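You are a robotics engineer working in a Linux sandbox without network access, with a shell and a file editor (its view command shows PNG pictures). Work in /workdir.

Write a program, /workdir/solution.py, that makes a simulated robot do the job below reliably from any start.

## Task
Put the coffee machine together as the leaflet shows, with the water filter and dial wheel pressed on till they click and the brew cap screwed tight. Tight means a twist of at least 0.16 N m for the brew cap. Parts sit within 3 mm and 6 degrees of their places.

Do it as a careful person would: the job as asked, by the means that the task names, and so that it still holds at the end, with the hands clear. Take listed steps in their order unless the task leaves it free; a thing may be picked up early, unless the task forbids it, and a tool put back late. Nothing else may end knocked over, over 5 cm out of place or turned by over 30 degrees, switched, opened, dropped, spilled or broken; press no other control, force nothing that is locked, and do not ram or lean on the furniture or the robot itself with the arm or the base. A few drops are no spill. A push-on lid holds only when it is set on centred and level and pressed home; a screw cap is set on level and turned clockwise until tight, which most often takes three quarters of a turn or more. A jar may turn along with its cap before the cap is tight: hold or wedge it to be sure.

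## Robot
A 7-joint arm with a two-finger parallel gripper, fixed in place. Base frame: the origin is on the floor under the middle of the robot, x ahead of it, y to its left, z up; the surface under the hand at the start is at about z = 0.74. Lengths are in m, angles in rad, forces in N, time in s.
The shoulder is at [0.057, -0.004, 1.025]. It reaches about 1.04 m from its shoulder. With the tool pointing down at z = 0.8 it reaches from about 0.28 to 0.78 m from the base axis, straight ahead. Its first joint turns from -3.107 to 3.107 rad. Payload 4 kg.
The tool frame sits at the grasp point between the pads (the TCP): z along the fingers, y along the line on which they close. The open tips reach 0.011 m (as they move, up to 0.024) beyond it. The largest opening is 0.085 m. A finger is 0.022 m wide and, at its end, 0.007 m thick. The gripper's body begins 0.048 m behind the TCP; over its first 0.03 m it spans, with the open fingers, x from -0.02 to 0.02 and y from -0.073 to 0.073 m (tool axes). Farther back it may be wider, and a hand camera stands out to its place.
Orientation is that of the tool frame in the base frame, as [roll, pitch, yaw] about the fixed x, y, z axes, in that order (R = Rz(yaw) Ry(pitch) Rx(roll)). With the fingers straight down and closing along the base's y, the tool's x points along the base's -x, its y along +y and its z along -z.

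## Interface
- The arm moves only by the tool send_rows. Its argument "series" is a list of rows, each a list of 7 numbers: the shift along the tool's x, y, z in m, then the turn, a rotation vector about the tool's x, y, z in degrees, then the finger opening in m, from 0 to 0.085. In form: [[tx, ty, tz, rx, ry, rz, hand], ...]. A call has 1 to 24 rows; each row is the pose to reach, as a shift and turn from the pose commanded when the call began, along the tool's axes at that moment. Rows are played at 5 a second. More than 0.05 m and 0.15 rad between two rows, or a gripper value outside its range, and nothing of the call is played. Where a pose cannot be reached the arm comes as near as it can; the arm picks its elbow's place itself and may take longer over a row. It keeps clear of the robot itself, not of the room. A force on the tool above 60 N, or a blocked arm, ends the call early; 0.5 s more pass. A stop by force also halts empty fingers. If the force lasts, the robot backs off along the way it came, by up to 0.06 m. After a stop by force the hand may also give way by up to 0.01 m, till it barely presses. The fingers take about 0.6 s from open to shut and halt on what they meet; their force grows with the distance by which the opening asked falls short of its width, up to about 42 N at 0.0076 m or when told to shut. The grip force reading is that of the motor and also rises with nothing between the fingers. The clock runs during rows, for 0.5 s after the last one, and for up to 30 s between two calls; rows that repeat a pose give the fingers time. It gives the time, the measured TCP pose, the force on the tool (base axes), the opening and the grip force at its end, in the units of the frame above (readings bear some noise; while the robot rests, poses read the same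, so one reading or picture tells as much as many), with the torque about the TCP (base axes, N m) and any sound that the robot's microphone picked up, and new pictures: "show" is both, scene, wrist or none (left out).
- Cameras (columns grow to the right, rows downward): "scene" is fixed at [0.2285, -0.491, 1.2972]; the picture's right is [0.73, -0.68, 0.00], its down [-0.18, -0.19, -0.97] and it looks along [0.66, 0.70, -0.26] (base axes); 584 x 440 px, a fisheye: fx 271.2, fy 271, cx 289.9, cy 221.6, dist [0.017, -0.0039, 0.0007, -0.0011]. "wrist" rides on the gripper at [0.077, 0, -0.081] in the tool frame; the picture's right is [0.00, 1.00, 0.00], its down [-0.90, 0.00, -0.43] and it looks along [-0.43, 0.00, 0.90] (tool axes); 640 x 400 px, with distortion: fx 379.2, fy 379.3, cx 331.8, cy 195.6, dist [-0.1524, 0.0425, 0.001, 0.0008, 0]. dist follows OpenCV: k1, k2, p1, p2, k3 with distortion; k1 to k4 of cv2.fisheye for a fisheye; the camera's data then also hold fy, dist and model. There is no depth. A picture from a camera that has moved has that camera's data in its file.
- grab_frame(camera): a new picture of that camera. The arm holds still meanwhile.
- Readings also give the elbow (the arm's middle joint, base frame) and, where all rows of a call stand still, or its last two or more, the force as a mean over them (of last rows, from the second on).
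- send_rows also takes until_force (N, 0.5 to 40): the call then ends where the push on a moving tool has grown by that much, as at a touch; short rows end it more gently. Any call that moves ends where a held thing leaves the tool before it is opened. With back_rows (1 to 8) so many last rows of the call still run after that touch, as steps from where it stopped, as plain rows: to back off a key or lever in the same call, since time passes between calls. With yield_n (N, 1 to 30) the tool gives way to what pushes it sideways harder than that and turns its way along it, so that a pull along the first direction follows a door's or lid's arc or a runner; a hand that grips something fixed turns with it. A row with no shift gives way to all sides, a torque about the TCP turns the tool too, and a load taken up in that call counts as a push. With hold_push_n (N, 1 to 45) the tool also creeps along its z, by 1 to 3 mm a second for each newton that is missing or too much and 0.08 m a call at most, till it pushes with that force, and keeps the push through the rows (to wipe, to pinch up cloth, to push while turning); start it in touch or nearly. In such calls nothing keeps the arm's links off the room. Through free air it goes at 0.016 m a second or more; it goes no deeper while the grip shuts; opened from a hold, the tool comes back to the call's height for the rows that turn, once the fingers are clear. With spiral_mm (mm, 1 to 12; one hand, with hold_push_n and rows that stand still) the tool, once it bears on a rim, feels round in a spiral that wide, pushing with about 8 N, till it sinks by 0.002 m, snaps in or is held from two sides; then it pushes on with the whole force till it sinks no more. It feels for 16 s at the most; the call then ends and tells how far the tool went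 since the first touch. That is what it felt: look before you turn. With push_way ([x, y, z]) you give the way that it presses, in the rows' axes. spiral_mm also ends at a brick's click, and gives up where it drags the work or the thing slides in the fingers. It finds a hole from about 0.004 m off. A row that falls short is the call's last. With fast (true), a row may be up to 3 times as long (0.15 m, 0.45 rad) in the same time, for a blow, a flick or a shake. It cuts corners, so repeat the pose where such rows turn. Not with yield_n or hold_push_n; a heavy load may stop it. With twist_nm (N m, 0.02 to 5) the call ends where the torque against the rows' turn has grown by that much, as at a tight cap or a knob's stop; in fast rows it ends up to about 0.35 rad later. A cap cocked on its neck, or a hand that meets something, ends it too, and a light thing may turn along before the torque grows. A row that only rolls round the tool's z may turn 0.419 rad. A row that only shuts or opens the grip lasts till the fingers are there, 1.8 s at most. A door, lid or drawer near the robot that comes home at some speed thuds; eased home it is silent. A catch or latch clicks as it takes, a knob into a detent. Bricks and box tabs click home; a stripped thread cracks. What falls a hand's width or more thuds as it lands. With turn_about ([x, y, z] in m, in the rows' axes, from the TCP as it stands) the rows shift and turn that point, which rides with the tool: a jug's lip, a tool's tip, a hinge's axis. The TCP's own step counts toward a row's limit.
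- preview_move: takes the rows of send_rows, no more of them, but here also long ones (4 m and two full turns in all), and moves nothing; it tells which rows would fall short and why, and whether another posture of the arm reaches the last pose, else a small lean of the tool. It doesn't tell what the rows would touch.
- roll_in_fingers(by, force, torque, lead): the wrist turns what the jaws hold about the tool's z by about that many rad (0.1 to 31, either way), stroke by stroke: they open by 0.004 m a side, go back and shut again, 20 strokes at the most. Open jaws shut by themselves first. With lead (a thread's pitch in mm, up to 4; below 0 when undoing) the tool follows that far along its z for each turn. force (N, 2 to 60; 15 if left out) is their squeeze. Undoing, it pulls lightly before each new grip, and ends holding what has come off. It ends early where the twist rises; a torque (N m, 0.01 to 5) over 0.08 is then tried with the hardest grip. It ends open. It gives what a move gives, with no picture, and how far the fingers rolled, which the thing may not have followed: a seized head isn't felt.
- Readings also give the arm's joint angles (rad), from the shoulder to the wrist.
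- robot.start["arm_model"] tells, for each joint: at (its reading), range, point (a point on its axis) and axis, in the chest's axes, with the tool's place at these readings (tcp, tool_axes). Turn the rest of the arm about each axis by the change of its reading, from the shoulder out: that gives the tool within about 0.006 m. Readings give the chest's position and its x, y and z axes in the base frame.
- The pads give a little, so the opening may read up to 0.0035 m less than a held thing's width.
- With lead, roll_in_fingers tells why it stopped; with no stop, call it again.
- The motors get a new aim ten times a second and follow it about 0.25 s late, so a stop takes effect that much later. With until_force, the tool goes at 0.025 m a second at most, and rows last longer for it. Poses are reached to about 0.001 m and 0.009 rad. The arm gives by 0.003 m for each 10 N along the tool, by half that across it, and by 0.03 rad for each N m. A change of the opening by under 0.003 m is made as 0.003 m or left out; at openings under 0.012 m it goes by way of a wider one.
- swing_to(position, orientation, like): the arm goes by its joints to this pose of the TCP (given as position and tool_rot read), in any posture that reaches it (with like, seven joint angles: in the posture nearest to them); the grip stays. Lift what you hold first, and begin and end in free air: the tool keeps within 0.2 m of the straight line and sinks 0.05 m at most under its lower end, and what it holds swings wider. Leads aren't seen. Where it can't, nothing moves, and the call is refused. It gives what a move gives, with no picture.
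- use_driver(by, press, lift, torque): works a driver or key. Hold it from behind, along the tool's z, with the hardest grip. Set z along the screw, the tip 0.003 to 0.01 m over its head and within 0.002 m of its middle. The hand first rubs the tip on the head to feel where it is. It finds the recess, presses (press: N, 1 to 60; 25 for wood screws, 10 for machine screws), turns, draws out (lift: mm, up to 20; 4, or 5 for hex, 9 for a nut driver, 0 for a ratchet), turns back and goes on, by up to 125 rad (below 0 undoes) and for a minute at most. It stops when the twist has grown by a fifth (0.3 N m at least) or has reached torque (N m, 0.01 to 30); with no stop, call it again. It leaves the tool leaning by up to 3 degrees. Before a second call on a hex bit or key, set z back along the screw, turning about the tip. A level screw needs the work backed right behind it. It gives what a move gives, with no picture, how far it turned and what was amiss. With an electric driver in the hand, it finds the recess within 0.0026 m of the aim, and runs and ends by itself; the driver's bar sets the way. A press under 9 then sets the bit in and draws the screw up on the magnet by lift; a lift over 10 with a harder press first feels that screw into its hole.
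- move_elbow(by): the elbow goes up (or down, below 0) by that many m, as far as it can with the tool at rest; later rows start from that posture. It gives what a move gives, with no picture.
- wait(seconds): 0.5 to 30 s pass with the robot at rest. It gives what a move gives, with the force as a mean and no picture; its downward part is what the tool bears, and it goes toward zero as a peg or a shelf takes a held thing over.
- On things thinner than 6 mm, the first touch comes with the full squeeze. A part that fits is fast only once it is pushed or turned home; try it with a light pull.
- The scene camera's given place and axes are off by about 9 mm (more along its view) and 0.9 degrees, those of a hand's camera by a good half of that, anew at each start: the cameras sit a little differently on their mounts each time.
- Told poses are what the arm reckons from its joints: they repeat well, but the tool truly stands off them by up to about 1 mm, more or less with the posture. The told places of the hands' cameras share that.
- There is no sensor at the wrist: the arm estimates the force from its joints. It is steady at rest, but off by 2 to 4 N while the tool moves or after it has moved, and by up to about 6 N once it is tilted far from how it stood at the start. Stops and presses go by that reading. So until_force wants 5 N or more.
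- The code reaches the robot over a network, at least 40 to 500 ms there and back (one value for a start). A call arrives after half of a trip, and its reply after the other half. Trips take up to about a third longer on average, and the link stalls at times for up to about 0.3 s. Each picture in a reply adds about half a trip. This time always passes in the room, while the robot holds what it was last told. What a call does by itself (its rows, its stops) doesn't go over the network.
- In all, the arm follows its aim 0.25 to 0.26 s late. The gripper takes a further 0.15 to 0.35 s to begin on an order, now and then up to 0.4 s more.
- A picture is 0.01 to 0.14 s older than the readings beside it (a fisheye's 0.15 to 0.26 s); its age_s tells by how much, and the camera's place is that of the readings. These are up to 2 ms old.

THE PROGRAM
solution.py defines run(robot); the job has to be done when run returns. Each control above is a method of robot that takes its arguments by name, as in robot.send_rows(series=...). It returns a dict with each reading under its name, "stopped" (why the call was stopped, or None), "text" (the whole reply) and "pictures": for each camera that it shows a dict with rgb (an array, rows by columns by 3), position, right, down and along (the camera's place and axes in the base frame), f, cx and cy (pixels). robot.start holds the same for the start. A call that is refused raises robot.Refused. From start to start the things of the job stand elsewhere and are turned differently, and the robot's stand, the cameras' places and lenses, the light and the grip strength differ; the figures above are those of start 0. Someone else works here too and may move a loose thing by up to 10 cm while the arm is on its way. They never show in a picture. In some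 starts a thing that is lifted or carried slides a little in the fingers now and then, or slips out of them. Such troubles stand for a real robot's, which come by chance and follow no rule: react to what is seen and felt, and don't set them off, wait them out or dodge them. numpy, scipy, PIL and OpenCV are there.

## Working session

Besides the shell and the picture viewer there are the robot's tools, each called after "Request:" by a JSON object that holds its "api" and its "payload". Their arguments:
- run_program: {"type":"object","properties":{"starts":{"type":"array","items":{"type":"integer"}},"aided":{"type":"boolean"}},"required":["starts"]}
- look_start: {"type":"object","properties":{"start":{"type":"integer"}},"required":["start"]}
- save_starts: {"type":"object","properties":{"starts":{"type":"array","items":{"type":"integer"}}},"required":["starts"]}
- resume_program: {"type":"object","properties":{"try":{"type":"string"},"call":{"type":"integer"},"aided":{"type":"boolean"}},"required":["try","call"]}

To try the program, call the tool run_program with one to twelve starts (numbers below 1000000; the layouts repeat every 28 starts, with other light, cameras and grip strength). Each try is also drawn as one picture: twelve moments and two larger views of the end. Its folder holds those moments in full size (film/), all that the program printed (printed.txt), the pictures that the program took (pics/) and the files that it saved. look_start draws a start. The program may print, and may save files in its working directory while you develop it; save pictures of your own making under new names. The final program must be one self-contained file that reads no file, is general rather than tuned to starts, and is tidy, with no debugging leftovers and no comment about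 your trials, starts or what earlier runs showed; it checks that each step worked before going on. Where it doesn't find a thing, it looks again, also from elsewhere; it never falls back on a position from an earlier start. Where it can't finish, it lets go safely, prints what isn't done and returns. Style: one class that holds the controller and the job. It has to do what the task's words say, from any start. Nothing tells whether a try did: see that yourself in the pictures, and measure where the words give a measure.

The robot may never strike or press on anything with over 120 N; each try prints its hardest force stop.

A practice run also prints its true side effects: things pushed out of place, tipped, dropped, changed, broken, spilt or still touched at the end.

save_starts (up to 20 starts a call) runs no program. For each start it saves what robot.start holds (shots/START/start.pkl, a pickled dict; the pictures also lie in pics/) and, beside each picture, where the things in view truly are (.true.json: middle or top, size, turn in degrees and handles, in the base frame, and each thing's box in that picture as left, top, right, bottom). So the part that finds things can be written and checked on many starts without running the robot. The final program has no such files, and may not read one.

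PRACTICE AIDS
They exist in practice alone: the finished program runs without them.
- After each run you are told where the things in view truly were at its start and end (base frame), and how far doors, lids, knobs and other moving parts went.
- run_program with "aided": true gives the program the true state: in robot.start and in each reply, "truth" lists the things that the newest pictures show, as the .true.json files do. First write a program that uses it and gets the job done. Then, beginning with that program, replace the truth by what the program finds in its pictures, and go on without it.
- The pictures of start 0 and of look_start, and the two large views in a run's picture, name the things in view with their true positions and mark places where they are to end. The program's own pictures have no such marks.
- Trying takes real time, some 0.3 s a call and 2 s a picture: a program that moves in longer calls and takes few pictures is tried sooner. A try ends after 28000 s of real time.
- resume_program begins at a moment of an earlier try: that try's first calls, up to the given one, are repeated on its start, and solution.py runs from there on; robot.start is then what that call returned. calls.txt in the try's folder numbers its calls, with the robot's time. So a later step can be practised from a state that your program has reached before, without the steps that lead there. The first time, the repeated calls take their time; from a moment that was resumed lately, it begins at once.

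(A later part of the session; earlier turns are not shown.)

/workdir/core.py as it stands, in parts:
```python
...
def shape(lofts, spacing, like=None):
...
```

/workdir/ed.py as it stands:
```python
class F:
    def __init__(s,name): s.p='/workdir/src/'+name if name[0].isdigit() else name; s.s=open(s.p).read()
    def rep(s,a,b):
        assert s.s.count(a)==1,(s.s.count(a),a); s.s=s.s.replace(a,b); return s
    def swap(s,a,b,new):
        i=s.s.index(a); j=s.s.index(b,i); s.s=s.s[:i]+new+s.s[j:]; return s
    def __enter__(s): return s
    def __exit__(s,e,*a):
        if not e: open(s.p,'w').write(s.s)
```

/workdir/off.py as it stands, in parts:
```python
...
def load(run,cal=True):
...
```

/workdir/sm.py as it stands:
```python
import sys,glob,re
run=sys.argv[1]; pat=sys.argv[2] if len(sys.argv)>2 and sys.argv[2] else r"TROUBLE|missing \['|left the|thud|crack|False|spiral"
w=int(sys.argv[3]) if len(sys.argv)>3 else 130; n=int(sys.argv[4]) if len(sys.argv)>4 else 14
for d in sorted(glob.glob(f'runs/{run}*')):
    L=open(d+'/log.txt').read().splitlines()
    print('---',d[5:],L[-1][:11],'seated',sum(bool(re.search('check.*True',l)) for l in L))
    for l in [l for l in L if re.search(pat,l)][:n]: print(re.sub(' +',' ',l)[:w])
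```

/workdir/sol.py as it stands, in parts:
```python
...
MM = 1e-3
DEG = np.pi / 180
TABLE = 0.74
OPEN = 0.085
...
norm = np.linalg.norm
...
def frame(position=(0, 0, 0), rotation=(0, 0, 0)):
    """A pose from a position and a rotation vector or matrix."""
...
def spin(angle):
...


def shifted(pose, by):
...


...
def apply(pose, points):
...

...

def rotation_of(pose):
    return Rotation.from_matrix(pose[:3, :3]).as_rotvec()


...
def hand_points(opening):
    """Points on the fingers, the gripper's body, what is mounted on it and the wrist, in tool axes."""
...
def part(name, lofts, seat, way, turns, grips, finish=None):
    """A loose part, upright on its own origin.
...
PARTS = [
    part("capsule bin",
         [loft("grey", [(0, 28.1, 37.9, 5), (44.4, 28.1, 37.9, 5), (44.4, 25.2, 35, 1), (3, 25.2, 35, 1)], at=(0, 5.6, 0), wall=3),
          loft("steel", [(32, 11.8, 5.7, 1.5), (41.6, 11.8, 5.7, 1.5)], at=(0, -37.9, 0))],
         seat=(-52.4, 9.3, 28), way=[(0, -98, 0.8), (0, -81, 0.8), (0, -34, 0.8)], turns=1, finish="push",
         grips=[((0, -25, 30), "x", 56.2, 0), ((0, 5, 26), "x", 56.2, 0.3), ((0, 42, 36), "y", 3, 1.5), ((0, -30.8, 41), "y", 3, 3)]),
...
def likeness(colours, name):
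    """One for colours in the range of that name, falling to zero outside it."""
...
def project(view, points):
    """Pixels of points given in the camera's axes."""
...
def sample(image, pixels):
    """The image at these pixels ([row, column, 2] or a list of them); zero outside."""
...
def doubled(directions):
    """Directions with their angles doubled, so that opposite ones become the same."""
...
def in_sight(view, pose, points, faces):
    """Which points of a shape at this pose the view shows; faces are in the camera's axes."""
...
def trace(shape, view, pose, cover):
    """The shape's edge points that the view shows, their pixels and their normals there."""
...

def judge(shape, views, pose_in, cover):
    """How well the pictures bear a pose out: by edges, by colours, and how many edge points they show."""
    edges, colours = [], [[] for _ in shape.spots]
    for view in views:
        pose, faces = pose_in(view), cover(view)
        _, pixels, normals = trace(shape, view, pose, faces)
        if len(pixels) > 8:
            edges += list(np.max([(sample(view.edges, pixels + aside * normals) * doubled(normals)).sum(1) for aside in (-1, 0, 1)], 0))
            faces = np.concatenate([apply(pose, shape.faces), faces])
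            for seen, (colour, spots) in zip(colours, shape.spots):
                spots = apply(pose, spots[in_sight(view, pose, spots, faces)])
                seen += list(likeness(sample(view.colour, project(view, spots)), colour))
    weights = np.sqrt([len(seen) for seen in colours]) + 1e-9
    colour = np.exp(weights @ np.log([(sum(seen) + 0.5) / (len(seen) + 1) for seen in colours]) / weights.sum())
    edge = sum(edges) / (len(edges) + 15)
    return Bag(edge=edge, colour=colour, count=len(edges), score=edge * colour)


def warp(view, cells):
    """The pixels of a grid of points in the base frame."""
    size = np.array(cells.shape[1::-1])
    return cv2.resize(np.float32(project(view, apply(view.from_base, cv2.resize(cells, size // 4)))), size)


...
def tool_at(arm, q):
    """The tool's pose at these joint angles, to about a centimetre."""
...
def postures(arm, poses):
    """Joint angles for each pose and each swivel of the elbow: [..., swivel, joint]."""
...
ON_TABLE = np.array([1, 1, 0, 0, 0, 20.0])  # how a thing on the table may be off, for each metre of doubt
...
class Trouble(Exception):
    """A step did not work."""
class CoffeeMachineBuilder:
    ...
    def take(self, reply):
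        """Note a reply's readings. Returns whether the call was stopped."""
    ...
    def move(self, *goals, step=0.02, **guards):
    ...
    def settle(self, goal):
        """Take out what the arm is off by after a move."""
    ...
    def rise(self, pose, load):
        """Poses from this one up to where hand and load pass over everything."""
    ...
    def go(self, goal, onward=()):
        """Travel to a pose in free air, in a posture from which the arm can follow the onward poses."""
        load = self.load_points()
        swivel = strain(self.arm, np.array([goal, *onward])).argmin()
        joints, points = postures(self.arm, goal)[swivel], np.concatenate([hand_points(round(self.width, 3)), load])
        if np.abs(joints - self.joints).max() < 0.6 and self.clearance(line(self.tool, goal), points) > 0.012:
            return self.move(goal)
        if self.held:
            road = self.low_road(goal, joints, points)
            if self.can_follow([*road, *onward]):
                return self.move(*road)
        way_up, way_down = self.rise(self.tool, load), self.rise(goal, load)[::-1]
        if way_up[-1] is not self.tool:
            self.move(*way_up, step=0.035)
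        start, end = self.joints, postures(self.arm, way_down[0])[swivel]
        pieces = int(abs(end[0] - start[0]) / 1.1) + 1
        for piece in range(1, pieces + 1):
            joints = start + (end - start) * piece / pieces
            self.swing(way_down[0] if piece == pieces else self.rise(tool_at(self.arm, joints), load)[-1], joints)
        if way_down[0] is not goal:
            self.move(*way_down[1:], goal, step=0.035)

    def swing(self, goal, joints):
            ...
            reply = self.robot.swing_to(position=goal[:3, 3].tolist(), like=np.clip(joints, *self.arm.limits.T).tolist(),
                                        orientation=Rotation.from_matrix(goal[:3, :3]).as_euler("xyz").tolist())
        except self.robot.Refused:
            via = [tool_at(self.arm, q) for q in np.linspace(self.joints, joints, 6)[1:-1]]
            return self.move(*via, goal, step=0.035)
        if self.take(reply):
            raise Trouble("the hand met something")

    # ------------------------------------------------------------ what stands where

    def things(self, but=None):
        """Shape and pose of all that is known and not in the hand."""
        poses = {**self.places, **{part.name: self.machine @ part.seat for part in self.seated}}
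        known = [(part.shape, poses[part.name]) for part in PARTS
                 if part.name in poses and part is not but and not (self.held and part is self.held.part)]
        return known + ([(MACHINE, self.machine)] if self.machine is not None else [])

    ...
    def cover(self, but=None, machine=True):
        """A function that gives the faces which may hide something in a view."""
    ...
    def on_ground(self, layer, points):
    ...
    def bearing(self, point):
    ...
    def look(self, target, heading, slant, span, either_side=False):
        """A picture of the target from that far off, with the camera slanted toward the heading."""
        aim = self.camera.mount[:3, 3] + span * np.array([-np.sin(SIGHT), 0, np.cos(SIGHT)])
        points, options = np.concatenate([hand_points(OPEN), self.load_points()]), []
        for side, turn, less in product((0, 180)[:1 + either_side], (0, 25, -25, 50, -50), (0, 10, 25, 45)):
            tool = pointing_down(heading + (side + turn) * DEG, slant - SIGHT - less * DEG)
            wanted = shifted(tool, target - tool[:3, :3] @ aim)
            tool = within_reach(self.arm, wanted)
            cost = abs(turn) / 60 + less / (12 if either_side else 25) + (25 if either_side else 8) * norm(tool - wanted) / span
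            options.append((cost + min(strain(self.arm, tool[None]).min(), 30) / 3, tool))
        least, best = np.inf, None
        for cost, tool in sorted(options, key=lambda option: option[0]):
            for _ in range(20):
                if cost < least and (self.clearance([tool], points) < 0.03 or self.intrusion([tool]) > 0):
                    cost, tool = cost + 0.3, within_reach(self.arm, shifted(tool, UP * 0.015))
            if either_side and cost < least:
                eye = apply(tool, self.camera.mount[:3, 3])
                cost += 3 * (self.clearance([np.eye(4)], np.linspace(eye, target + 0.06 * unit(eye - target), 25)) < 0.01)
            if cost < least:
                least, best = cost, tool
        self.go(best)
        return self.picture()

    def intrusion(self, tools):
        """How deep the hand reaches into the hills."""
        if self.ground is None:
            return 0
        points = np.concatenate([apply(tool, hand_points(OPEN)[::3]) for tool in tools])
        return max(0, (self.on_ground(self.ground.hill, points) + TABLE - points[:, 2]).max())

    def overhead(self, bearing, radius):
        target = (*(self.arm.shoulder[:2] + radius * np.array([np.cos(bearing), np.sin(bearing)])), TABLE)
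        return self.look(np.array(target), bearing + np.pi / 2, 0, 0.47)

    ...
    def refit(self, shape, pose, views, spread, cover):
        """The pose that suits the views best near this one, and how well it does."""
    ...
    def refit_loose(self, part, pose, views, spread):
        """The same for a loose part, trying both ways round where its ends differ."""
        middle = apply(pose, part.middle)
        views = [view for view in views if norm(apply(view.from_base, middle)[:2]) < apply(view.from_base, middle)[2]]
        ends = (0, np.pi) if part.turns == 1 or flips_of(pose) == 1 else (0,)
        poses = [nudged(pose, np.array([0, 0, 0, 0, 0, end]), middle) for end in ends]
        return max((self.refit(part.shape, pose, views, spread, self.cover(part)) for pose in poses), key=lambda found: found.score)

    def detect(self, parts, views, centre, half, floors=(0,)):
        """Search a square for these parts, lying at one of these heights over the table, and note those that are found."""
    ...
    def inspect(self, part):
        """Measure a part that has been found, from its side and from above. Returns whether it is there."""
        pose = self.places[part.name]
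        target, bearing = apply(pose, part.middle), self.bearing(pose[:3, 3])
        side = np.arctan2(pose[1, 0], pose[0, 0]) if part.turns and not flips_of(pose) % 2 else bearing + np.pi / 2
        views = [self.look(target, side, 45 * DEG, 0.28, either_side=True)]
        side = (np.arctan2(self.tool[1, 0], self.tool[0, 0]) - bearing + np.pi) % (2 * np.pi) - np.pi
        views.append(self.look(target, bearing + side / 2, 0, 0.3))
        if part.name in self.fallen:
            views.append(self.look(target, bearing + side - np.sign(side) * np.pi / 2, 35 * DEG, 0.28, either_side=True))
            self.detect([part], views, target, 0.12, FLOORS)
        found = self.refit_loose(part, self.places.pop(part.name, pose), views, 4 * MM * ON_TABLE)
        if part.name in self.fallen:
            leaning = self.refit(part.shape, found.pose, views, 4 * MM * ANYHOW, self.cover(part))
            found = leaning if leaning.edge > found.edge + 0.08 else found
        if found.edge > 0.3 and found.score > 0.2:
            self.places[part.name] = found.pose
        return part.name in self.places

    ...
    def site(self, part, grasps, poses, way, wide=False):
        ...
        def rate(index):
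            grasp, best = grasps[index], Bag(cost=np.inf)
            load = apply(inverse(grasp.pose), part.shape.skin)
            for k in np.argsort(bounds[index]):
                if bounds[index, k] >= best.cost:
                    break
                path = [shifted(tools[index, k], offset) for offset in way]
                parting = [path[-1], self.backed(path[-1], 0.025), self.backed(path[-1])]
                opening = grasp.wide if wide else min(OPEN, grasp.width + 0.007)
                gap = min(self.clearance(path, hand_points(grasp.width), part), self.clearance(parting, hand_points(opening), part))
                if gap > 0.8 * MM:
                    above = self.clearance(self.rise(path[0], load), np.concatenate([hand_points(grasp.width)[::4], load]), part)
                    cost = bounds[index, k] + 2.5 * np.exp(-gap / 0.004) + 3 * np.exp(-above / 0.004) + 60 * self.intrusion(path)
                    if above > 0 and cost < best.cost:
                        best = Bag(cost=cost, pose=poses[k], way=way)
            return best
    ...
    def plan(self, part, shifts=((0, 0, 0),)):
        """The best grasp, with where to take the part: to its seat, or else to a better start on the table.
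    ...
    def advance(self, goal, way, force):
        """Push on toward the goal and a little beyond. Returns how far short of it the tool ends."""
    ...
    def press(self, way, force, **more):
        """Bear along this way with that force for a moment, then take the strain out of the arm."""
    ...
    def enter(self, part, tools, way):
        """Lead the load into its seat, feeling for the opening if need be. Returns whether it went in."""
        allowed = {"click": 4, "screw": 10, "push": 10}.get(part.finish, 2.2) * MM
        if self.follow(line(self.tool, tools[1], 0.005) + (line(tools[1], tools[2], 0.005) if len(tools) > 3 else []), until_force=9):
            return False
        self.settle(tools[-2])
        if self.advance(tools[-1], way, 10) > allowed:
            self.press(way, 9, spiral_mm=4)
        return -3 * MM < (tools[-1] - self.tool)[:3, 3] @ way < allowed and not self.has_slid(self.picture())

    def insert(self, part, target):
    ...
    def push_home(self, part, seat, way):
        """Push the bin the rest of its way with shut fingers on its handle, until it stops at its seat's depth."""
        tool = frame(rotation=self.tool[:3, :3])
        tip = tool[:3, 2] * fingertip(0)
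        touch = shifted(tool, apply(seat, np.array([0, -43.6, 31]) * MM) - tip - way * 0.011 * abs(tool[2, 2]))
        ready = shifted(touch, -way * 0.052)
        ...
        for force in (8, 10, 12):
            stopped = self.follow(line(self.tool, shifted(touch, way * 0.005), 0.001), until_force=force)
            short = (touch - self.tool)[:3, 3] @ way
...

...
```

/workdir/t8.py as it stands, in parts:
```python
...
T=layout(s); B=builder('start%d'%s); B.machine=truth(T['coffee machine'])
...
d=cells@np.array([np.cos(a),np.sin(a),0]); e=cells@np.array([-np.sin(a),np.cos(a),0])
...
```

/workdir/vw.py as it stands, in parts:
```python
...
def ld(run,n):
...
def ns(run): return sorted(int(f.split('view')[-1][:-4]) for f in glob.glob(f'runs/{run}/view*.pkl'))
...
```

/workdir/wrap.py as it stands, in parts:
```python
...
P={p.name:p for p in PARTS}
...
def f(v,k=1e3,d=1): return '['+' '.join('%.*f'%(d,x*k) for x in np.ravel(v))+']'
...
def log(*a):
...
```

View /workdir/a.png

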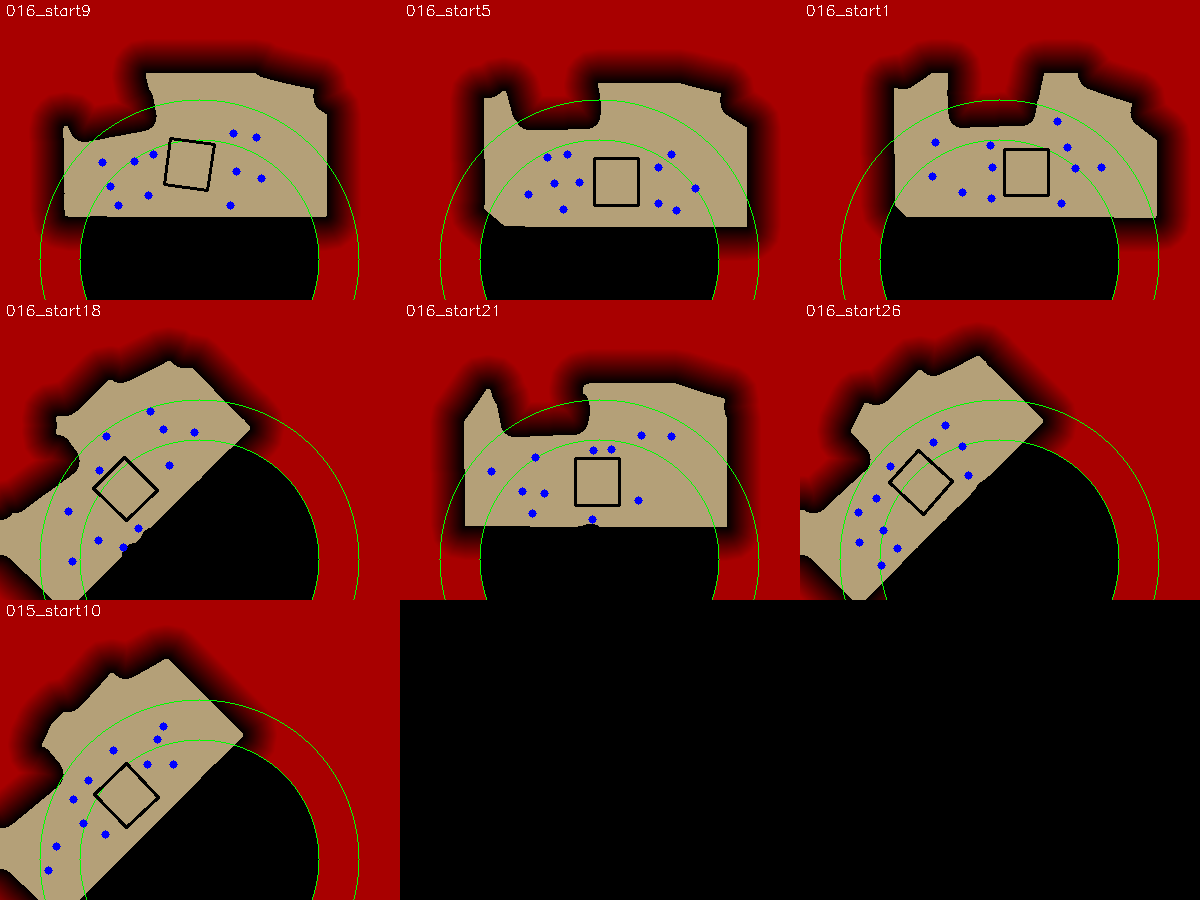

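```bash
cd /workdir && cat > e1.py <<'E'
from ed import F
with F('00_head.py') as f:
    f.rep('''def rotation_of(pose):''','''def wrapped(angles):
    return (angles + np.pi) % (2 * np.pi) - np.pi


def rotation_of(pose):''')
with F('30_vision.py') as f:
    f.swap('def judge(','def warp(','''def judge(shape, views, pose_in, cover):
    """How well the pictures bear a pose out: by edges, by colours, and by how much steel outshines black."""
    edges, colours = [], [np.zeros((0, 3), np.float32) for _ in shape.spots]
    for view in views:
        pose, faces = pose_in(view), cover(view)
        _, pixels, normals = trace(shape, view, pose, faces)
        if len(pixels) > 8:
            fields = [sample(view.edges, pixels + aside * normals) for aside in (-1, 0, 1)]
            edges += list((fields * doubled(normals)).sum(2).max(0))
            faces = np.concatenate([apply(pose, shape.faces), faces])
            for k, (_, spots) in enumerate(shape.spots):
                spots = apply(pose, spots[in_sight(view, pose, spots, faces)])
                colours[k] = np.concatenate([colours[k], sample(view.colour, project(view, spots))])
    named = [(name, seen) for (name, _), seen in zip(shape.spots, colours)]
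    weights = np.sqrt([len(seen) for seen in colours]) + 1e-9
    shares = [(likeness(seen, name).sum() + 0.5) / (len(seen) + 1) for name, seen in named]
    edge, colour = sum(edges) / (len(edges) + 15), np.exp(weights @ np.log(shares) / weights.sum())
    steel, black = (dict(named).get(name, ()) for name in ("steel", "black"))
    contrast = steel[:, 0].mean() - black[:, 0].mean() if len(steel) and len(black) else 0
    return Bag(edge=edge, colour=colour, score=edge * colour, contrast=contrast, count=len(edges))


''')
with F('50_job.py') as f:
    f.swap('''        start, end = self.joints, postures(self.arm, way_down[0])[swivel]''','''    # ------------------------------------------------------------ what stands''','''        start = postures(self.arm, self.tool)[0]
        pieces = int(abs(self.bearing(goal[:3, 3]) - self.bearing(self.tool[:3, 3])) / 1.1) + 1
        for like in np.linspace(start, joints, pieces + 1)[1:-1]:
            self.swing(self.rise(tool_at(self.arm, like), load)[-1], like, swivel)
        self.swing(way_down[0], joints, swivel)
        self.move(*way_down[1:], goal, step=0.035) if way_down[0] is not goal else self.settle(goal)

    def swing(self, goal, like, swivel):
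        """Go by the joints to the goal, or as near to it as their limits allow in this posture."""
        wanted = like + wrapped(postures(self.arm, goal)[swivel] - like)
        joints = np.clip(wanted, self.arm.limits[:, 0] + 0.05, self.arm.limits[:, 1] - 0.05)
        if (joints != wanted).any():
            goal = tool_at(self.arm, joints)
        try:
            reply = self.robot.swing_to(position=goal[:3, 3].tolist(), like=joints.tolist(),
                                        orientation=Rotation.from_matrix(goal[:3, :3]).as_euler("xyz").tolist())
        except self.robot.Refused:
            via = [tool_at(self.arm, q) for q in np.linspace(self.joints, joints, 6)[1:-1]]
            return self.move(*via, goal, step=0.035)
        if self.take(reply):
            raise Trouble("the hand met something")

''')
    f.rep('''        self.move(*way_down[1:], goal, step=0.035) if way_down[0] is not goal else self.settle(goal)
''','''        if way_down[0] is not goal:
            self.move(*way_down[1:], goal, step=0.035)
''')
    f.rep('''self.intrusion([tool]) > 0):''','''self.hills([tool]).dip > 0):''')
    f.rep('''            if either_side and cost < least:
''','''            if cost < least:
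                cost += 80 * self.hills([tool]).height
            if either_side and cost < least:
''')
    f.swap('    def intrusion(','    def overhead(','''    def hills(self, tools):
        """How high the hills are under the hand, where there may be a wall, and how deep it dips into them."""
        points = np.concatenate([apply(tool, hand_points(OPEN)[::3]) for tool in tools])
        heights = self.on_ground(self.ground.hill, points) if self.ground else np.zeros(1)
        return Bag(height=heights.max(), dip=max(0, (heights + TABLE - points[:, 2]).max()))

''')
    f.rep('60 * self.intrusion(path)','60 * self.hills(path).dip')
    f.rep('''        return max((self.refit(part.shape, pose, views, spread, self.cover(part)) for pose in poses), key=lambda found: found.score)''',
'''        fits = [self.refit(part.shape, pose, views, spread, self.cover(part)) for pose in poses]
        return max(fits, key=lambda found: found.edge * (found.colour + 0.7 * np.clip(found.contrast, -0.6, 0.6)))''')
    f.rep('''        side = (np.arctan2(self.tool[1, 0], self.tool[0, 0]) - bearing + np.pi) % (2 * np.pi) - np.pi''','''        side = wrapped(np.arctan2(self.tool[1, 0], self.tool[0, 0]) - bearing)''')
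with F('60_handle.py') as f:
    f.rep('''            self.press(way, 9, spiral_mm=4)
''','''            self.press(way, 9, spiral_mm=4)
            self.advance(shifted(self.tool, way * ((tools[-1] - self.tool)[:3, 3] @ way)), way, 10)
''')
    f.rep('shifted(touch, way * 0.005), 0.001)','shifted(touch, way * 0.011), 0.001)')
E
python3 e1.py && python3 build.py && grep -n "intrusion" sol.py wrap.py t7.py t8.py; cat > sp4.py <<'E'
from vw import *
import re,os
p=P['coffee spout']
for run in sorted(os.listdir('runs')):
    if run<'015' or not os.path.exists(f'runs/{run}/log.txt'): continue
    for l in open(f'runs/{run}/log.txt'):
        if 'located coffee spout' not in l: continue
        m=int(l.split()[0]); N=[k for k in ns(run) if k<=m][-2:]
        D=[ld(run,n) for n in N]; t=D[0].T[p.name]
        pose=frame((*t['centre'][:2],TABLE))@spin(t['yaw']*DEG)
        B=CoffeeMachineBuilder.__new__(CoffeeMachineBuilder)
        V=[d.view for d in D]; s=''
        for e in (0,np.pi):
            r=B.refit(p.shape,pose@spin(e),V,2*MM*ON_TABLE,no_cover); s+=' | e%.2f c%.2f k%.2f -> %.2f'%(r.edge,r.colour,r.contrast,r.edge*(r.colour+.7*np.clip(r.contrast,-.6,.6)))
        print(run,m,s)
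E
OMP_NUM_THREADS=1 python3 sp4.py
```

```text
015_start10 520  | e0.72 c0.95 k0.66 -> 0.99 | e0.70 c0.72 k-0.62 -> 0.21
016_start18 445  | e0.50 c0.97 k0.70 -> 0.70 | e0.49 c0.78 k-0.54 -> 0.20
016_start21 436  | e0.75 c0.73 k0.46 -> 0.79 | e0.75 c0.65 k-0.79 -> 0.17
016_start21 485  | e0.73 c0.97 k0.67 -> 1.01 | e0.71 c0.70 k-0.68 -> 0.20
016_start26 502  | e0.67 c0.93 k0.73 -> 0.91 | e0.66 c0.71 k-0.61 -> 0.19
016_start5 512  | e0.75 c0.97 k0.67 -> 1.04 | e0.73 c0.74 k-0.63 -> 0.23
016_start9 561  | e0.82 c0.54 k0.57 -> 0.77 | e0.80 c0.68 k-0.52 -> 0.25
016_start9 644  | e0.80 c0.59 k0.87 -> 0.80 | e0.79 c0.46 k-0.60 -> 0.03
```

Request:
{"api": "run_program", "payload": {"starts": [14,19,20,22,23,24,25,27,30,31,32,35], "aided": true}}

```text
start 14: the program ran to its end; ended at 1113 s after 429 calls; force stops 0; side effects: none; picture: runs/017_start14/film.png
truly, at the start (base frame, m): coffee machine middle [0.479, -0.1, 0.811], turned -93.0 degrees; capsule bin middle [0.659, 0.253, 0.762], turned 78.0 degrees; drip cup middle [0.573, 0.076, 0.756], turned 110.0 degrees; drip grid middle [0.383, 0.193, 0.747], turned 148.0 degrees; water tank middle [0.564, -0.352, 0.797], turned -142.0 degrees; tank lid middle [0.64, -0.475, 0.752], turned 116.0 degrees; brew chamber middle [0.532, 0.212, 0.764], turned -104.0 degrees; coffee capsule middle [0.575, 0.4, 0.755], turned -7.0 degrees; coffee spout middle [0.701, -0.131, 0.756], turned 12.0 degrees; water filter middle [0.71, -0.257, 0.758], turned -154.0 degrees; brew cap middle [0.41, 0.321, 0.766], turned 67.0 degrees; dial wheel middle [0.391, -0.424, 0.749], turned 107.0 degrees
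truly, at the end (base frame, m): coffee machine middle [0.479, -0.1, 0.811], turned -94.0 degrees; capsule bin middle [0.491, -0.049, 0.79], turned -94.0 degrees; drip cup middle [0.414, -0.044, 0.763], turned -94.0 degrees; drip grid middle [0.414, -0.044, 0.78], turned -93.0 degrees; water tank middle [0.547, -0.164, 0.804], turned -93.0 degrees; tank lid middle [0.547, -0.164, 0.868], turned -93.0 degrees; coffee spout middle [0.449, -0.046, 0.874], turned -94.0 degrees; brew cap middle [0.552, -0.052, 0.901], turned -87.0 degrees
The coffee machine is put together.

start 19: the simulator could not run this start; take another

start 20: the simulator could not run this start; take another

start 22: the program ran to its end; ended at 1024 s after 415 calls; force stops 0; side effects: none; picture: runs/017_start22/film.png
truly, at the start (base frame, m): coffee machine middle [0.449, -0.008, 0.811], turned -86.0 degrees; capsule bin middle [0.388, 0.188, 0.762], turned -162.0 degrees; drip cup middle [0.358, 0.501, 0.756], turned -49.0 degrees; drip grid middle [0.341, 0.302, 0.747], turned -159.0 degrees; water tank middle [0.757, -0.059, 0.797], turned -89.0 degrees; tank lid middle [0.584, -0.246, 0.752], turned 111.0 degrees; brew chamber middle [0.502, 0.163, 0.764], turned 79.0 degrees; coffee capsule middle [0.279, 0.134, 0.755], turned 90.0 degrees; coffee spout middle [0.636, -0.023, 0.756], turned -20.0 degrees; water filter middle [0.329, -0.206, 0.758], turned -176.0 degrees; brew cap middle [0.473, 0.35, 0.766], turned 63.0 degrees; dial wheel middle [0.301, -0.27, 0.749], turned -52.0 degrees
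truly, at the end (base frame, m): coffee machine middle [0.449, -0.008, 0.811], turned -86.0 degrees; capsule bin middle [0.454, 0.045, 0.79], turned -86.0 degrees; drip cup middle [0.378, 0.04, 0.763], turned 93.0 degrees; drip grid middle [0.379, 0.04, 0.78], turned -86.0 degrees; water tank middle [0.524, -0.062, 0.804], turned 94.0 degrees; tank lid middle [0.523, -0.062, 0.868], turned 94.0 degrees; coffee spout middle [0.412, 0.042, 0.874], turned -86.0 degrees; water filter middle [0.524, -0.062, 0.801], turned -163.0 degrees; brew cap middle [0.515, 0.049, 0.901], turned 156.0 degrees; dial wheel middle [0.397, -0.074, 0.78], turned 10.0 degrees
The coffee machine is put together.

start 23: the program ran to its end; ended at 1020 s after 431 calls; force stops 0; side effects: none; picture: runs/017_start23/film.png
truly, at the start (base frame, m): coffee machine middle [0.434, -0.047, 0.811], turned -7.0 degrees; capsule bin middle [0.661, 0.289, 0.762], turned -45.0 degrees; drip cup middle [0.547, 0.269, 0.756], turned -21.0 degrees; drip grid middle [0.636, 0.419, 0.747], turned -170.0 degrees; water tank middle [0.731, -0.018, 0.797], turned 170.0 degrees; tank lid middle [0.551, -0.412, 0.752], turned -68.0 degrees; brew chamber middle [0.342, 0.268, 0.764], turned -38.0 degrees; coffee capsule middle [0.325, 0.418, 0.755], turned 117.0 degrees; coffee spout middle [0.553, -0.277, 0.756], turned 99.0 degrees; water filter middle [0.404, -0.283, 0.758], turned -6.0 degrees; brew cap middle [0.575, 0.147, 0.766], turned 153.0 degrees; dial wheel middle [0.569, -0.222, 0.749], turned 0.0 degrees
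truly, at the end (base frame, m): coffee machine middle [0.434, -0.047, 0.811], turned -7.0 degrees; capsule bin middle [0.383, -0.032, 0.79], turned -7.0 degrees; drip cup middle [0.373, -0.108, 0.763], turned -7.0 degrees; drip grid middle [0.373, -0.108, 0.78], turned 173.0 degrees; water tank middle [0.5, 0.017, 0.804], turned 173.0 degrees; tank lid middle [0.5, 0.017, 0.868], turned 173.0 degrees; coffee spout middle [0.378, -0.074, 0.874], turned -7.0 degrees; water filter middle [0.5, 0.017, 0.801], turned -98.0 degrees; brew cap middle [0.39, 0.029, 0.901], turned -108.0 degrees; dial wheel middle [0.489, -0.11, 0.78], turned -52.0 degrees
The coffee machine is put together.

start 24: the program did not end by itself; ended at 107 s after 40 calls; force stops 0; side effects: none; picture: runs/017_start24/film.png
truly, at the start (base frame, m): coffee machine middle [0.507, -0.044, 0.811], turned 1.0 degrees; capsule bin middle [0.486, 0.169, 0.762], turned -70.0 degrees; drip cup middle [0.614, 0.192, 0.756], turned 78.0 degrees; drip grid middle [0.557, 0.401, 0.747], turned 139.0 degrees; water tank middle [0.378, -0.235, 0.797], turned 39.0 degrees; tank lid middle [0.578, -0.262, 0.752], turned 157.0 degrees; brew chamber middle [0.405, 0.395, 0.764], turned 8.0 degrees; coffee capsule middle [0.348, 0.286, 0.755], turned 3.0 degrees; coffee spout middle [0.384, -0.388, 0.756], turned -112.0 degrees; water filter middle [0.598, -0.412, 0.758], turned 89.0 degrees; brew cap middle [0.683, -0.023, 0.766], turned -3.0 degrees; dial wheel middle [0.339, 0.007, 0.749], turned 107.0 degrees
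truly, at the end (base frame, m): coffee machine middle [0.507, -0.044, 0.811], turned 1.0 degrees; capsule bin middle [0.486, 0.169, 0.762], turned -70.0 degrees; drip cup middle [0.614, 0.192, 0.756], turned 78.0 degrees; drip grid middle [0.557, 0.401, 0.747], turned 139.0 degrees; water tank middle [0.378, -0.235, 0.797], turned 39.0 degrees; tank lid middle [0.578, -0.262, 0.752], turned 157.0 degrees; brew chamber middle [0.405, 0.395, 0.764], turned 8.0 degrees; coffee capsule middle [0.348, 0.286, 0.755], turned 3.0 degrees; coffee spout middle [0.384, -0.388, 0.756], turned -112.0 degrees; water filter middle [0.598, -0.412, 0.758], turned 89.0 degrees; brew cap middle [0.683, -0.023, 0.766], turned -3.0 degrees; dial wheel middle [0.339, 0.007, 0.749], turned 107.0 degrees; leaflet middle [0.808, 0.275, 0.873], turned -89.0 degrees

start 25: the simulator could not run this start; take another

start 27: the program ran to its end; ended at 1451 s after 580 calls; force stops 0; side effects: none; picture: runs/017_start27/film.png
truly, at the start (base frame, m): coffee machine middle [0.549, 0.022, 0.811], turned -104.0 degrees; capsule bin middle [0.411, 0.314, 0.762], turned 164.0 degrees; drip cup middle [0.635, 0.34, 0.756], turned -176.0 degrees; drip grid middle [0.433, 0.47, 0.747], turned -127.0 degrees; water tank middle [0.602, -0.2, 0.797], turned -70.0 degrees; tank lid middle [0.483, -0.185, 0.752], turned -155.0 degrees; brew chamber middle [0.33, 0.473, 0.764], turned 108.0 degrees; coffee capsule middle [0.553, 0.34, 0.755], turned 135.0 degrees; coffee spout middle [0.671, -0.293, 0.756], turned -105.0 degrees; water filter middle [0.466, -0.349, 0.758], turned -161.0 degrees; brew cap middle [0.59, 0.236, 0.766], turned -101.0 degrees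; dial wheel middle [0.36, -0.037, 0.749], turned 12.0 degrees
truly, at the end (base frame, m): coffee machine middle [0.549, 0.022, 0.811], turned -105.0 degrees; capsule bin middle [0.571, 0.07, 0.79], turned -105.0 degrees; drip cup middle [0.497, 0.089, 0.763], turned 75.0 degrees; drip grid middle [0.496, 0.089, 0.78], turned -105.0 degrees; water tank middle [0.604, -0.054, 0.804], turned -105.0 degrees; tank lid middle [0.604, -0.054, 0.868], turned -104.0 degrees; coffee spout middle [0.53, 0.08, 0.874], turned -105.0 degrees; water filter middle [0.604, -0.054, 0.801], turned 148.0 degrees; brew cap middle [0.63, 0.055, 0.901], turned -25.0 degrees; dial wheel middle [0.479, -0.025, 0.78], turned 104.0 degrees
capsule bin: it is no longer where it was
water tank: it has slid in the fingers
water filter: it slipped out of the fingers
tank lid: it has slid in the fingers
coffee capsule: it slipped out of the fingers
The coffee machine is put together.

start 30: the program ran to its end; ended at 1232 s after 478 calls; force stops 0; side effects: none; picture: runs/017_start30/film.png
truly, at the start (base frame, m): coffee machine middle [0.463, -0.083, 0.811], turned -90.0 degrees; capsule bin middle [0.346, 0.097, 0.762], turned 118.0 degrees; drip cup middle [0.611, 0.341, 0.756], turned -16.0 degrees; drip grid middle [0.388, 0.228, 0.747], turned -20.0 degrees; water tank middle [0.599, -0.312, 0.797], turned -5.0 degrees; tank lid middle [0.58, -0.417, 0.752], turned 150.0 degrees; brew chamber middle [0.692, -0.053, 0.764], turned 136.0 degrees; coffee capsule middle [0.31, 0.273, 0.755], turned 119.0 degrees; coffee spout middle [0.306, -0.105, 0.756], turned 14.0 degrees; water filter middle [0.632, -0.18, 0.758], turned -96.0 degrees; brew cap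 middle [0.554, 0.16, 0.766], turned 59.0 degrees; dial wheel middle [0.338, -0.334, 0.749], turned -116.0 degrees
truly, at the end (base frame, m): coffee machine middle [0.463, -0.083, 0.811], turned -90.0 degrees; capsule bin middle [0.473, -0.031, 0.79], turned -90.0 degrees; drip cup middle [0.397, -0.031, 0.763], turned -90.0 degrees; drip grid middle [0.397, -0.031, 0.78], turned -90.0 degrees; water tank middle [0.599, -0.312, 0.797], turned -5.0 degrees; tank lid middle [0.58, -0.417, 0.752], turned 150.0 degrees; brew chamber middle [0.692, -0.053, 0.764], turned 136.0 degrees; coffee capsule middle [0.31, 0.273, 0.755], turned 119.0 degrees; coffee spout middle [0.306, -0.105, 0.756], turned 14.0 degrees; water filter middle [0.632, -0.18, 0.758], turned -96.0 degrees; brew cap middle [0.554, 0.16, 0.766], turned 59.0 degrees; dial wheel middle [0.407, -0.146, 0.781], turned -18.0 degrees; leaflet middle [0.821, 0.262, 0.873], turned -80.0 degrees; handle post middle [0.548, 0.822, 0.792], turned -90.0 degrees; post stand middle [0.571, 0.85, 0.79], turned -90.0 degrees
dial wheel: it has slid in the fingers
dial wheel: it slipped out of the fingers
dial wheel: no grasp is free
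dial wheel: no grasp is free
dial wheel: no grasp is free
dial wheel: it is no longer where it was
dial wheel: no grasp is free
dial wheel: no grasp is free
dial wheel: no grasp is free
dial wheel: no grasp is free
dial wheel: no grasp is free
dial wheel: no grasp is free
Not done: dial wheel, water tank, water filter, tank lid, brew chamber, coffee capsule, brew cap, coffee spout.

start 31: the program ran to its end; ended at 1438 s after 552 calls; force stops 0; side effects: none; picture: runs/017_start31/film.png
truly, at the start (base frame, m): coffee machine middle [0.34, 0.408, 0.811], turned -42.0 degrees; capsule bin middle [0.035, 0.515, 0.762], turned 66.0 degrees; drip cup middle [0.173, 0.49, 0.756], turned -18.0 degrees; drip grid middle [0.0, 0.649, 0.747], turned -34.0 degrees; water tank middle [0.603, 0.398, 0.797], turned -150.0 degrees; tank lid middle [0.688, 0.098, 0.752], turned -179.0 degrees; brew chamber middle [0.285, 0.639, 0.764], turned 101.0 degrees; coffee capsule middle [0.239, 0.708, 0.755], turned -166.0 degrees; coffee spout middle [0.473, 0.28, 0.756], turned -112.0 degrees; water filter middle [0.538, 0.218, 0.758], turned -125.0 degrees; brew cap middle [0.134, 0.631, 0.766], turned -26.0 degrees; dial wheel middle [0.619, 0.274, 0.749], turned -9.0 degrees
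truly, at the end (base frame, m): coffee machine middle [0.34, 0.409, 0.811], turned -42.0 degrees; capsule bin middle [0.308, 0.45, 0.79], turned -42.0 degrees; drip cup middle [0.256, 0.393, 0.763], turned 137.0 degrees; drip grid middle [0.256, 0.393, 0.78], turned 137.0 degrees; water tank middle [0.432, 0.422, 0.804], turned -42.0 degrees; tank lid middle [0.432, 0.422, 0.868], turned 137.0 degrees; coffee spout middle [0.279, 0.419, 0.874], turned -42.0 degrees; water filter middle [0.432, 0.422, 0.801], turned -134.0 degrees; brew cap middle [0.348, 0.495, 0.901], turned 145.0 degrees; dial wheel middle [0.349, 0.325, 0.78], turned -24.0 degrees; leaflet middle [0.431, 0.781, 0.873], turned -45.0 degrees
drip grid: it slipped out of the fingers
drip grid: it slipped out of the fingers
drip grid: it has slid in the fingers
water tank: it has slid in the fingers
The coffee machine is put together.

start 32: the simulator could not run this start; take another

start 35: the program ran to its end; ended at 2281 s after 869 calls; force stops 0; side effects: none; picture: runs/017_start35/film.png
truly, at the start (base frame, m): coffee machine middle [0.4, 0.4, 0.811], turned -35.0 degrees; capsule bin middle [0.071, 0.603, 0.762], turned 89.0 degrees; drip cup middle [0.212, 0.493, 0.756], turned -143.0 degrees; drip grid middle [0.311, 0.625, 0.747], turned -58.0 degrees; water tank middle [0.697, 0.129, 0.797], turned -10.0 degrees; tank lid middle [0.523, 0.053, 0.752], turned -124.0 degrees; brew chamber middle [0.015, 0.745, 0.764], turned -124.0 degrees; coffee capsule middle [0.136, 0.436, 0.755], turned 168.0 degrees; coffee spout middle [0.458, 0.192, 0.756], turned -53.0 degrees; water filter middle [0.619, 0.298, 0.758], turned -171.0 degrees; brew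 cap middle [0.168, 0.798, 0.766], turned 126.0 degrees; dial wheel middle [0.28, 0.247, 0.749], turned 76.0 degrees
truly, at the end (base frame, m): coffee machine middle [0.4, 0.4, 0.811], turned -35.0 degrees; drip cup middle [0.319, 0.375, 0.763], turned 145.0 degrees; drip grid middle [0.318, 0.374, 0.78], turned -35.0 degrees; water tank middle [0.49, 0.425, 0.804], turned -35.0 degrees; tank lid middle [0.49, 0.425, 0.868], turned 145.0 degrees; coffee spout middle [0.338, 0.402, 0.874], turned -35.0 degrees; water filter middle [0.49, 0.425, 0.801], turned -125.0 degrees; brew cap middle [0.398, 0.487, 0.901], turned -58.0 degrees; dial wheel middle [0.42, 0.318, 0.78], turned -176.0 degrees; leaflet middle [0.486, 0.788, 0.873], turned -43.0 degrees
capsule bin: the hand met something
drip cup: it slipped out of the fingers
drip cup: it slipped out of the fingers
drip cup: it is no longer where it was
drip cup: the fingers missed it
drip cup: the fingers missed it
drip cup: the fingers missed it
drip cup: the fingers missed it
drip grid: it slipped out of the fingers
dial wheel: it has slid in the fingers
brew chamber: it has slid in the fingers
The coffee machine is put together.
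```

```bash
cd /workdir; ls runs | grep 017; tail -5 runs/017_start24/printed.txt; tail -3 runs/017_start24/log.txt; tail -3 runs/017_start24/calls.txt; for k in 19 20 25 32; do echo == $k; ls runs/017_start$k 2>/dev/null | wc -l; tail -2 runs/017_start$k/log.txt 2>/dev/null| cut -c1-150; tail -2 runs/017_start$k/printed.txt 2>/dev/null; done; free -m; cat /sys/fs/cgroup/memory.max /sys/fs/cgroup/memory.peak /sys/fs/cgroup/memory.events 2>/dev/null; nproc; df -h /workdir | tail -1
```

```text
017_start14
017_start19
017_start20
017_start22
017_start23
017_start24
017_start25
017_start27
017_start30
017_start31
017_start32
017_start35
  22    55 machine [506.9 -44.5 740.0][0.0 0.0 1.9] err [-0.1 -0.5 0.0][0.0 0.0 0.9] mount [-7.5 4.6 -7.3][0.2 0.4 -0.0]
  39    94 survey () {} missing []
  39    94 == STATE capsule bin
38 94.5 s send_rows
39 94.9 s grab_frame
40 106.9 s swing_to
== 19
30
  57   105   > send_rows stopped=stopped in row 8: the held thing left the tool; the commande {} F [-1.8, 1.5, -0.4] at [0.2524, 0.3922, 0.9125]
  57   105 !! TROUBLE it slipped out of the fingers in take < follow < move
capsule bin: it slipped out of the fingers
== 20
23
  20    38 machine [480.7 49.9 740.0][-0.0 -0.0 -97.9] err [0.1 -0.3 0.0][0.0 0.0 0.1] mount [0.9 -1.4 -4.8][-0.3 0.2 -0.4]
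== 25
23
  20    35 machine [530.0 423.1 740.0][-0.0 -0.0 -123.5] err [-0.1 -0.0 0.0][0.0 0.0 -0.5] mount [2.6 -2.4 -0.4][0.2 -0.5 0.3]
== 32
23
  20    38 machine [428.9 416.9 740.0][0.0 0.0 45.4] err [0.5 -0.7 0.0][0.0 0.0 0.4] mount [0.3 -1.2 -1.4][-0.3 -0.6 -0.2]
               total        used        free      shared  buff/cache   available
Mem:            3984         365        2887          13         963        3619
Swap:              0           0           0
2
/dev/vda        252G  7.5G   74G  10% /
```

```bash
cd /workdir && dmesg 2>/dev/null | grep -i -E "oom|killed" | tail -6 | cut -c1-220; cat > mem.py <<'E'
import resource,time
def m(t): print(t,resource.getrusage(0).ru_maxrss//1024,'MB',round(time.process_time(),1),'s')
m('start')
from vw import *
m('import')
run='017_start14'; d=pickle.load(open(sorted(glob.glob(f'runs/{run}/state*.pkl'),key=lambda s:int(s.split('state')[-1][:-4]))[0],'rb'))
B=CoffeeMachineBuilder.__new__(CoffeeMachineBuilder); vars(B).update(d); B.failures=Counter(); old=B.places; B.places={}
D=[ld(run,n) for n in ns(run) if n<45]; V=[x.view for x in D if x.who=='look'][9:17]; del D; m('views %d'%len(V))
mid=B.bearing(B.machine[:3,3])
B.detect(PARTS,V,B.arm.shoulder+.4*apply(spin(mid),np.eye(3)[0]),.72); m('detect'); print(len(B.places),max(norm((B.places[k]-old[k])[:3,3]) for k in old))
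B.plan(PARTS[0]); m('plan'); B.plan(PARTS[3]); m('plan')
E
OMP_NUM_THREADS=1 python3 mem.py
```

```text
start 10 MB 0.0 s
import 84 MB 1.2 s
views 8 308 MB 1.9 s
detect 524 MB 10.5 s
11 0.012401853087625833
plan 524 MB 11.8 s
plan 524 MB 16.7 s
```

```bash
cd /workdir && python3 sm.py 017_start30 "dial|TROUBLE|SEARCH|load|plan" 170 44 | tail -36; python3 sm.py 017_start35 "TROUBLE|SEARCH|located drip cup|picked" 190 34
```

```text
 139 356 load same [0.3 -0.6] t0.0 e0.90>0.91 err[-0.7 -1.1 0.1] yaw-0.6 tilt1
 147 374 == STATE dial wheel
 155 390 located dial wheel [338 -337 740] err[-0.4 -3.3 0.5] tilt0 e0.43 c0.96
 155 390 plan w32 lean-0 at[0 0 8] g0.6 s0.3 t0.4 6s
 170 434 load same [0.3 -0.5] t-0.8 e0.65>0.66 err[0.7 0.6 0.3] tilt0
 173 439 load SLID [0.1 -0.3] t-2.8 e0.46>0.58 err[1.0 -0.2 0.9] tilt3
 175 442 load SLID [0.1 -0.3] t-1.3 e0.62>0.63 err[1.4 -0.2 0.8] tilt4
 175 442 !! TROUBLE it has slid in the fingers in insert < fit_part < fit_part
 180 461 load SLID [-0.1 0.1] t-1.1 e0.47>0.48 err[-0.4 -1.7 0.7] tilt1
 195 491 located dial wheel [381 -339 740] err[0.7 -0.1 0.5] tilt0 e0.46 c0.97
 195 491 plan w32 lean-5 at[0 0 8] g0.6 s0.4 t0.4 5s
 211 538 load same [0.1 -1.4] t0.1 e0.67>0.66 err[0.5 -0.3 -0.7] tilt0
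 215 544 !! TROUBLE it slipped out of the fingers in take < follow < advance
 223 575 SEARCH near [408 -140 783] [356.8 -130.8 772.1][-1.2 90.0 1.2] [0.407, -0.146, 0.781] 0
 232 598 located dial wheel [411 -35 772] err[-5.4 110.8 -8.9] tilt0 e0.00 c0.50
 232 598 !! TROUBLE no grasp is free in plan < plan < plan
 239 630 SEARCH near [411 -35 772] [297.2 -83.6 740.0][0.0 0.0 0.1] [0.407, -0.146, 0.781] 0
 250 652 located dial wheel [385 -36 772] err[-31.6 110.3 -8.9] tilt0 e0.00 c0.50
 250 652 !! TROUBLE no grasp is free in plan < plan < plan
 257 683 SEARCH near [385 -36 772] [385.2 -37.6 772.1][127.2 0.2 -127.2] [0.407, -0.146, 0.781] 0
 266 707 located dial wheel [401 -27 772] err[-15.5 118.7 -8.9] tilt0 e0.65 c0.89
 266 707 !! TROUBLE no grasp is free in plan < plan < plan
 273 740 SEARCH near [401 -27 772] False [0.407, -0.146, 0.781] 0
 301 807 located dial wheel [685 568 749] err[278.3 723.3 -30.9] tilt0 e0.42 c0.83
 301 807 plan w32 lean120 at[0 0 8] g0.6 s3.8 t0.7 STAGE 0s
 306 821 !! TROUBLE it is no longer where it was in pick < pick < fit_part
 314 844 SEARCH near [685 568 749] False [0.407, -0.146, 0.781] 0
 343 907 located dial wheel [804 566 756] err[396.7 721.7 -24.9] tilt0 e0.44 c0.89
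 343 907 !! TROUBLE no grasp is free in plan < plan < plan
 353 933 SEARCH near [804 566 756] False [0.407, -0.146, 0.781] 0
 381 992 located dial wheel [758 568 751] err[350.9 723.0 -28.4] tilt0 e0.58 c0.86
 381 992 !! TROUBLE no grasp is free in plan < plan < plan
 388 1010 SEARCH near [758 568 751] [803.8 564.9 756.1][-69.3 69.3 69.3] [0.407, -0.146, 0.781] 0
 400 1041 located dial wheel [803 567 750] err[396.4 722.7 -29.5] tilt0 e0.45 c0.93
 400 1041 !! TROUBLE no grasp is free in plan < plan < plan
 410 1071 SEARCH near [803 567 750] False [0.407, -0.146, 0.781] 0
--- 017_start35  869  2280  seated 11
 43 108 !! TROUBLE the hand met something in move < go < look
 61 182 picked width 56.1 force 26.6
 89 257 located drip cup [211 493 740] err[-0.6 -0.2 -0.3] yaw-0.3 tilt0 e0.78 c0.99
 102 290 picked width 58.1 force 27.0
 104 293 !! TROUBLE it slipped out of the fingers in take < follow < move
 112 316 SEARCH near [216 471 769] [215.1 479.3 740.0][-0.0 -0.0 -156.8] [0.216, 0.48, 0.756] 0
 125 353 located drip cup [216 479 771] err[-0.2 -0.5 -0.3] yaw-0.0 tilt0 e0.82 c0.99
 137 384 picked width 80.1 force 27.2
 139 388 !! TROUBLE it slipped out of the fingers in take < follow < move
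 147 410 SEARCH near [218 481 991] [216.8 481.0 740.0][-0.0 -0.0 -157.0] [0.218, 0.482, 0.756] 0
 160 446 located drip cup [217 482 771] err[-0.6 -0.3 -0.3] yaw-0.2 tilt0 e0.81 c0.98
 170 474 picked width 80.1 force 26.7
 189 524 located drip cup [157 560 769] err[-0.2 -1.1 0.1] yaw-0.3 tilt90 e0.75 c0.98
 201 552 picked width 80.1 force 26.3
 216 590 located drip cup [155 559 740] err[-0.0 -0.8 -0.3] yaw-0.6 tilt180 e0.53 c0.99
 221 614 !! TROUBLE it is no longer where it was in pick < pick < fit_part
 238 659 SEARCH near [155 559 740] [93.1 501.7 771.4][27.9 -177.8 -0.0] [0.095, 0.503, 0.756] 180
 247 682 located drip cup [95 502 771] err[-0.1 -0.9 -0.3] yaw-0.5 tilt180 e0.86 c0.98
 259 708 picked width 80.1 force 26.7
 280 754 located drip cup [110 559 769] err[-0.6 -0.7 0.1] yaw0.0 tilt90 e0.90 c0.90
 293 785 !! TROUBLE the fingers missed it in pick < pick < fit_part
 302 805 located drip cup [120 556 769] err[-1.0 -0.7 0.1] yaw-0.4 tilt90 e0.74 c0.92
 313 832 !! TROUBLE the fingers missed it in pick < pick < fit_part
 322 853 located drip cup [132 559 769] err[-1.1 -1.2 0.1] yaw-0.3 tilt90 e0.75 c0.87
 335 882 !! TROUBLE the fingers missed it in pick < pick < fit_part
 344 903 located drip cup [139 556 769] err[-0.7 -0.5 0.1] yaw-0.2 tilt90 e0.73 c0.90
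 353 925 !! TROUBLE the fingers missed it in pick < pick < fit_part
 362 943 located drip cup [118 559 769] err[-2.6 -0.3 0.1] yaw2.7 tilt90 e0.57 c0.89
 374 978 picked width 2.9 force 22.2
 420 1090 picked width 58.1 force 26.7
 422 1094 !! TROUBLE it slipped out of the fingers in take < follow < move
 430 1116 SEARCH near [325 595 894] [317.0 595.7 740.0][0.0 0.0 132.2] [0.318, 0.597, 0.747] 0
 454 1192 picked width 58.1 force 26.5
 489 1279 picked width 31.9 force 26.9
```

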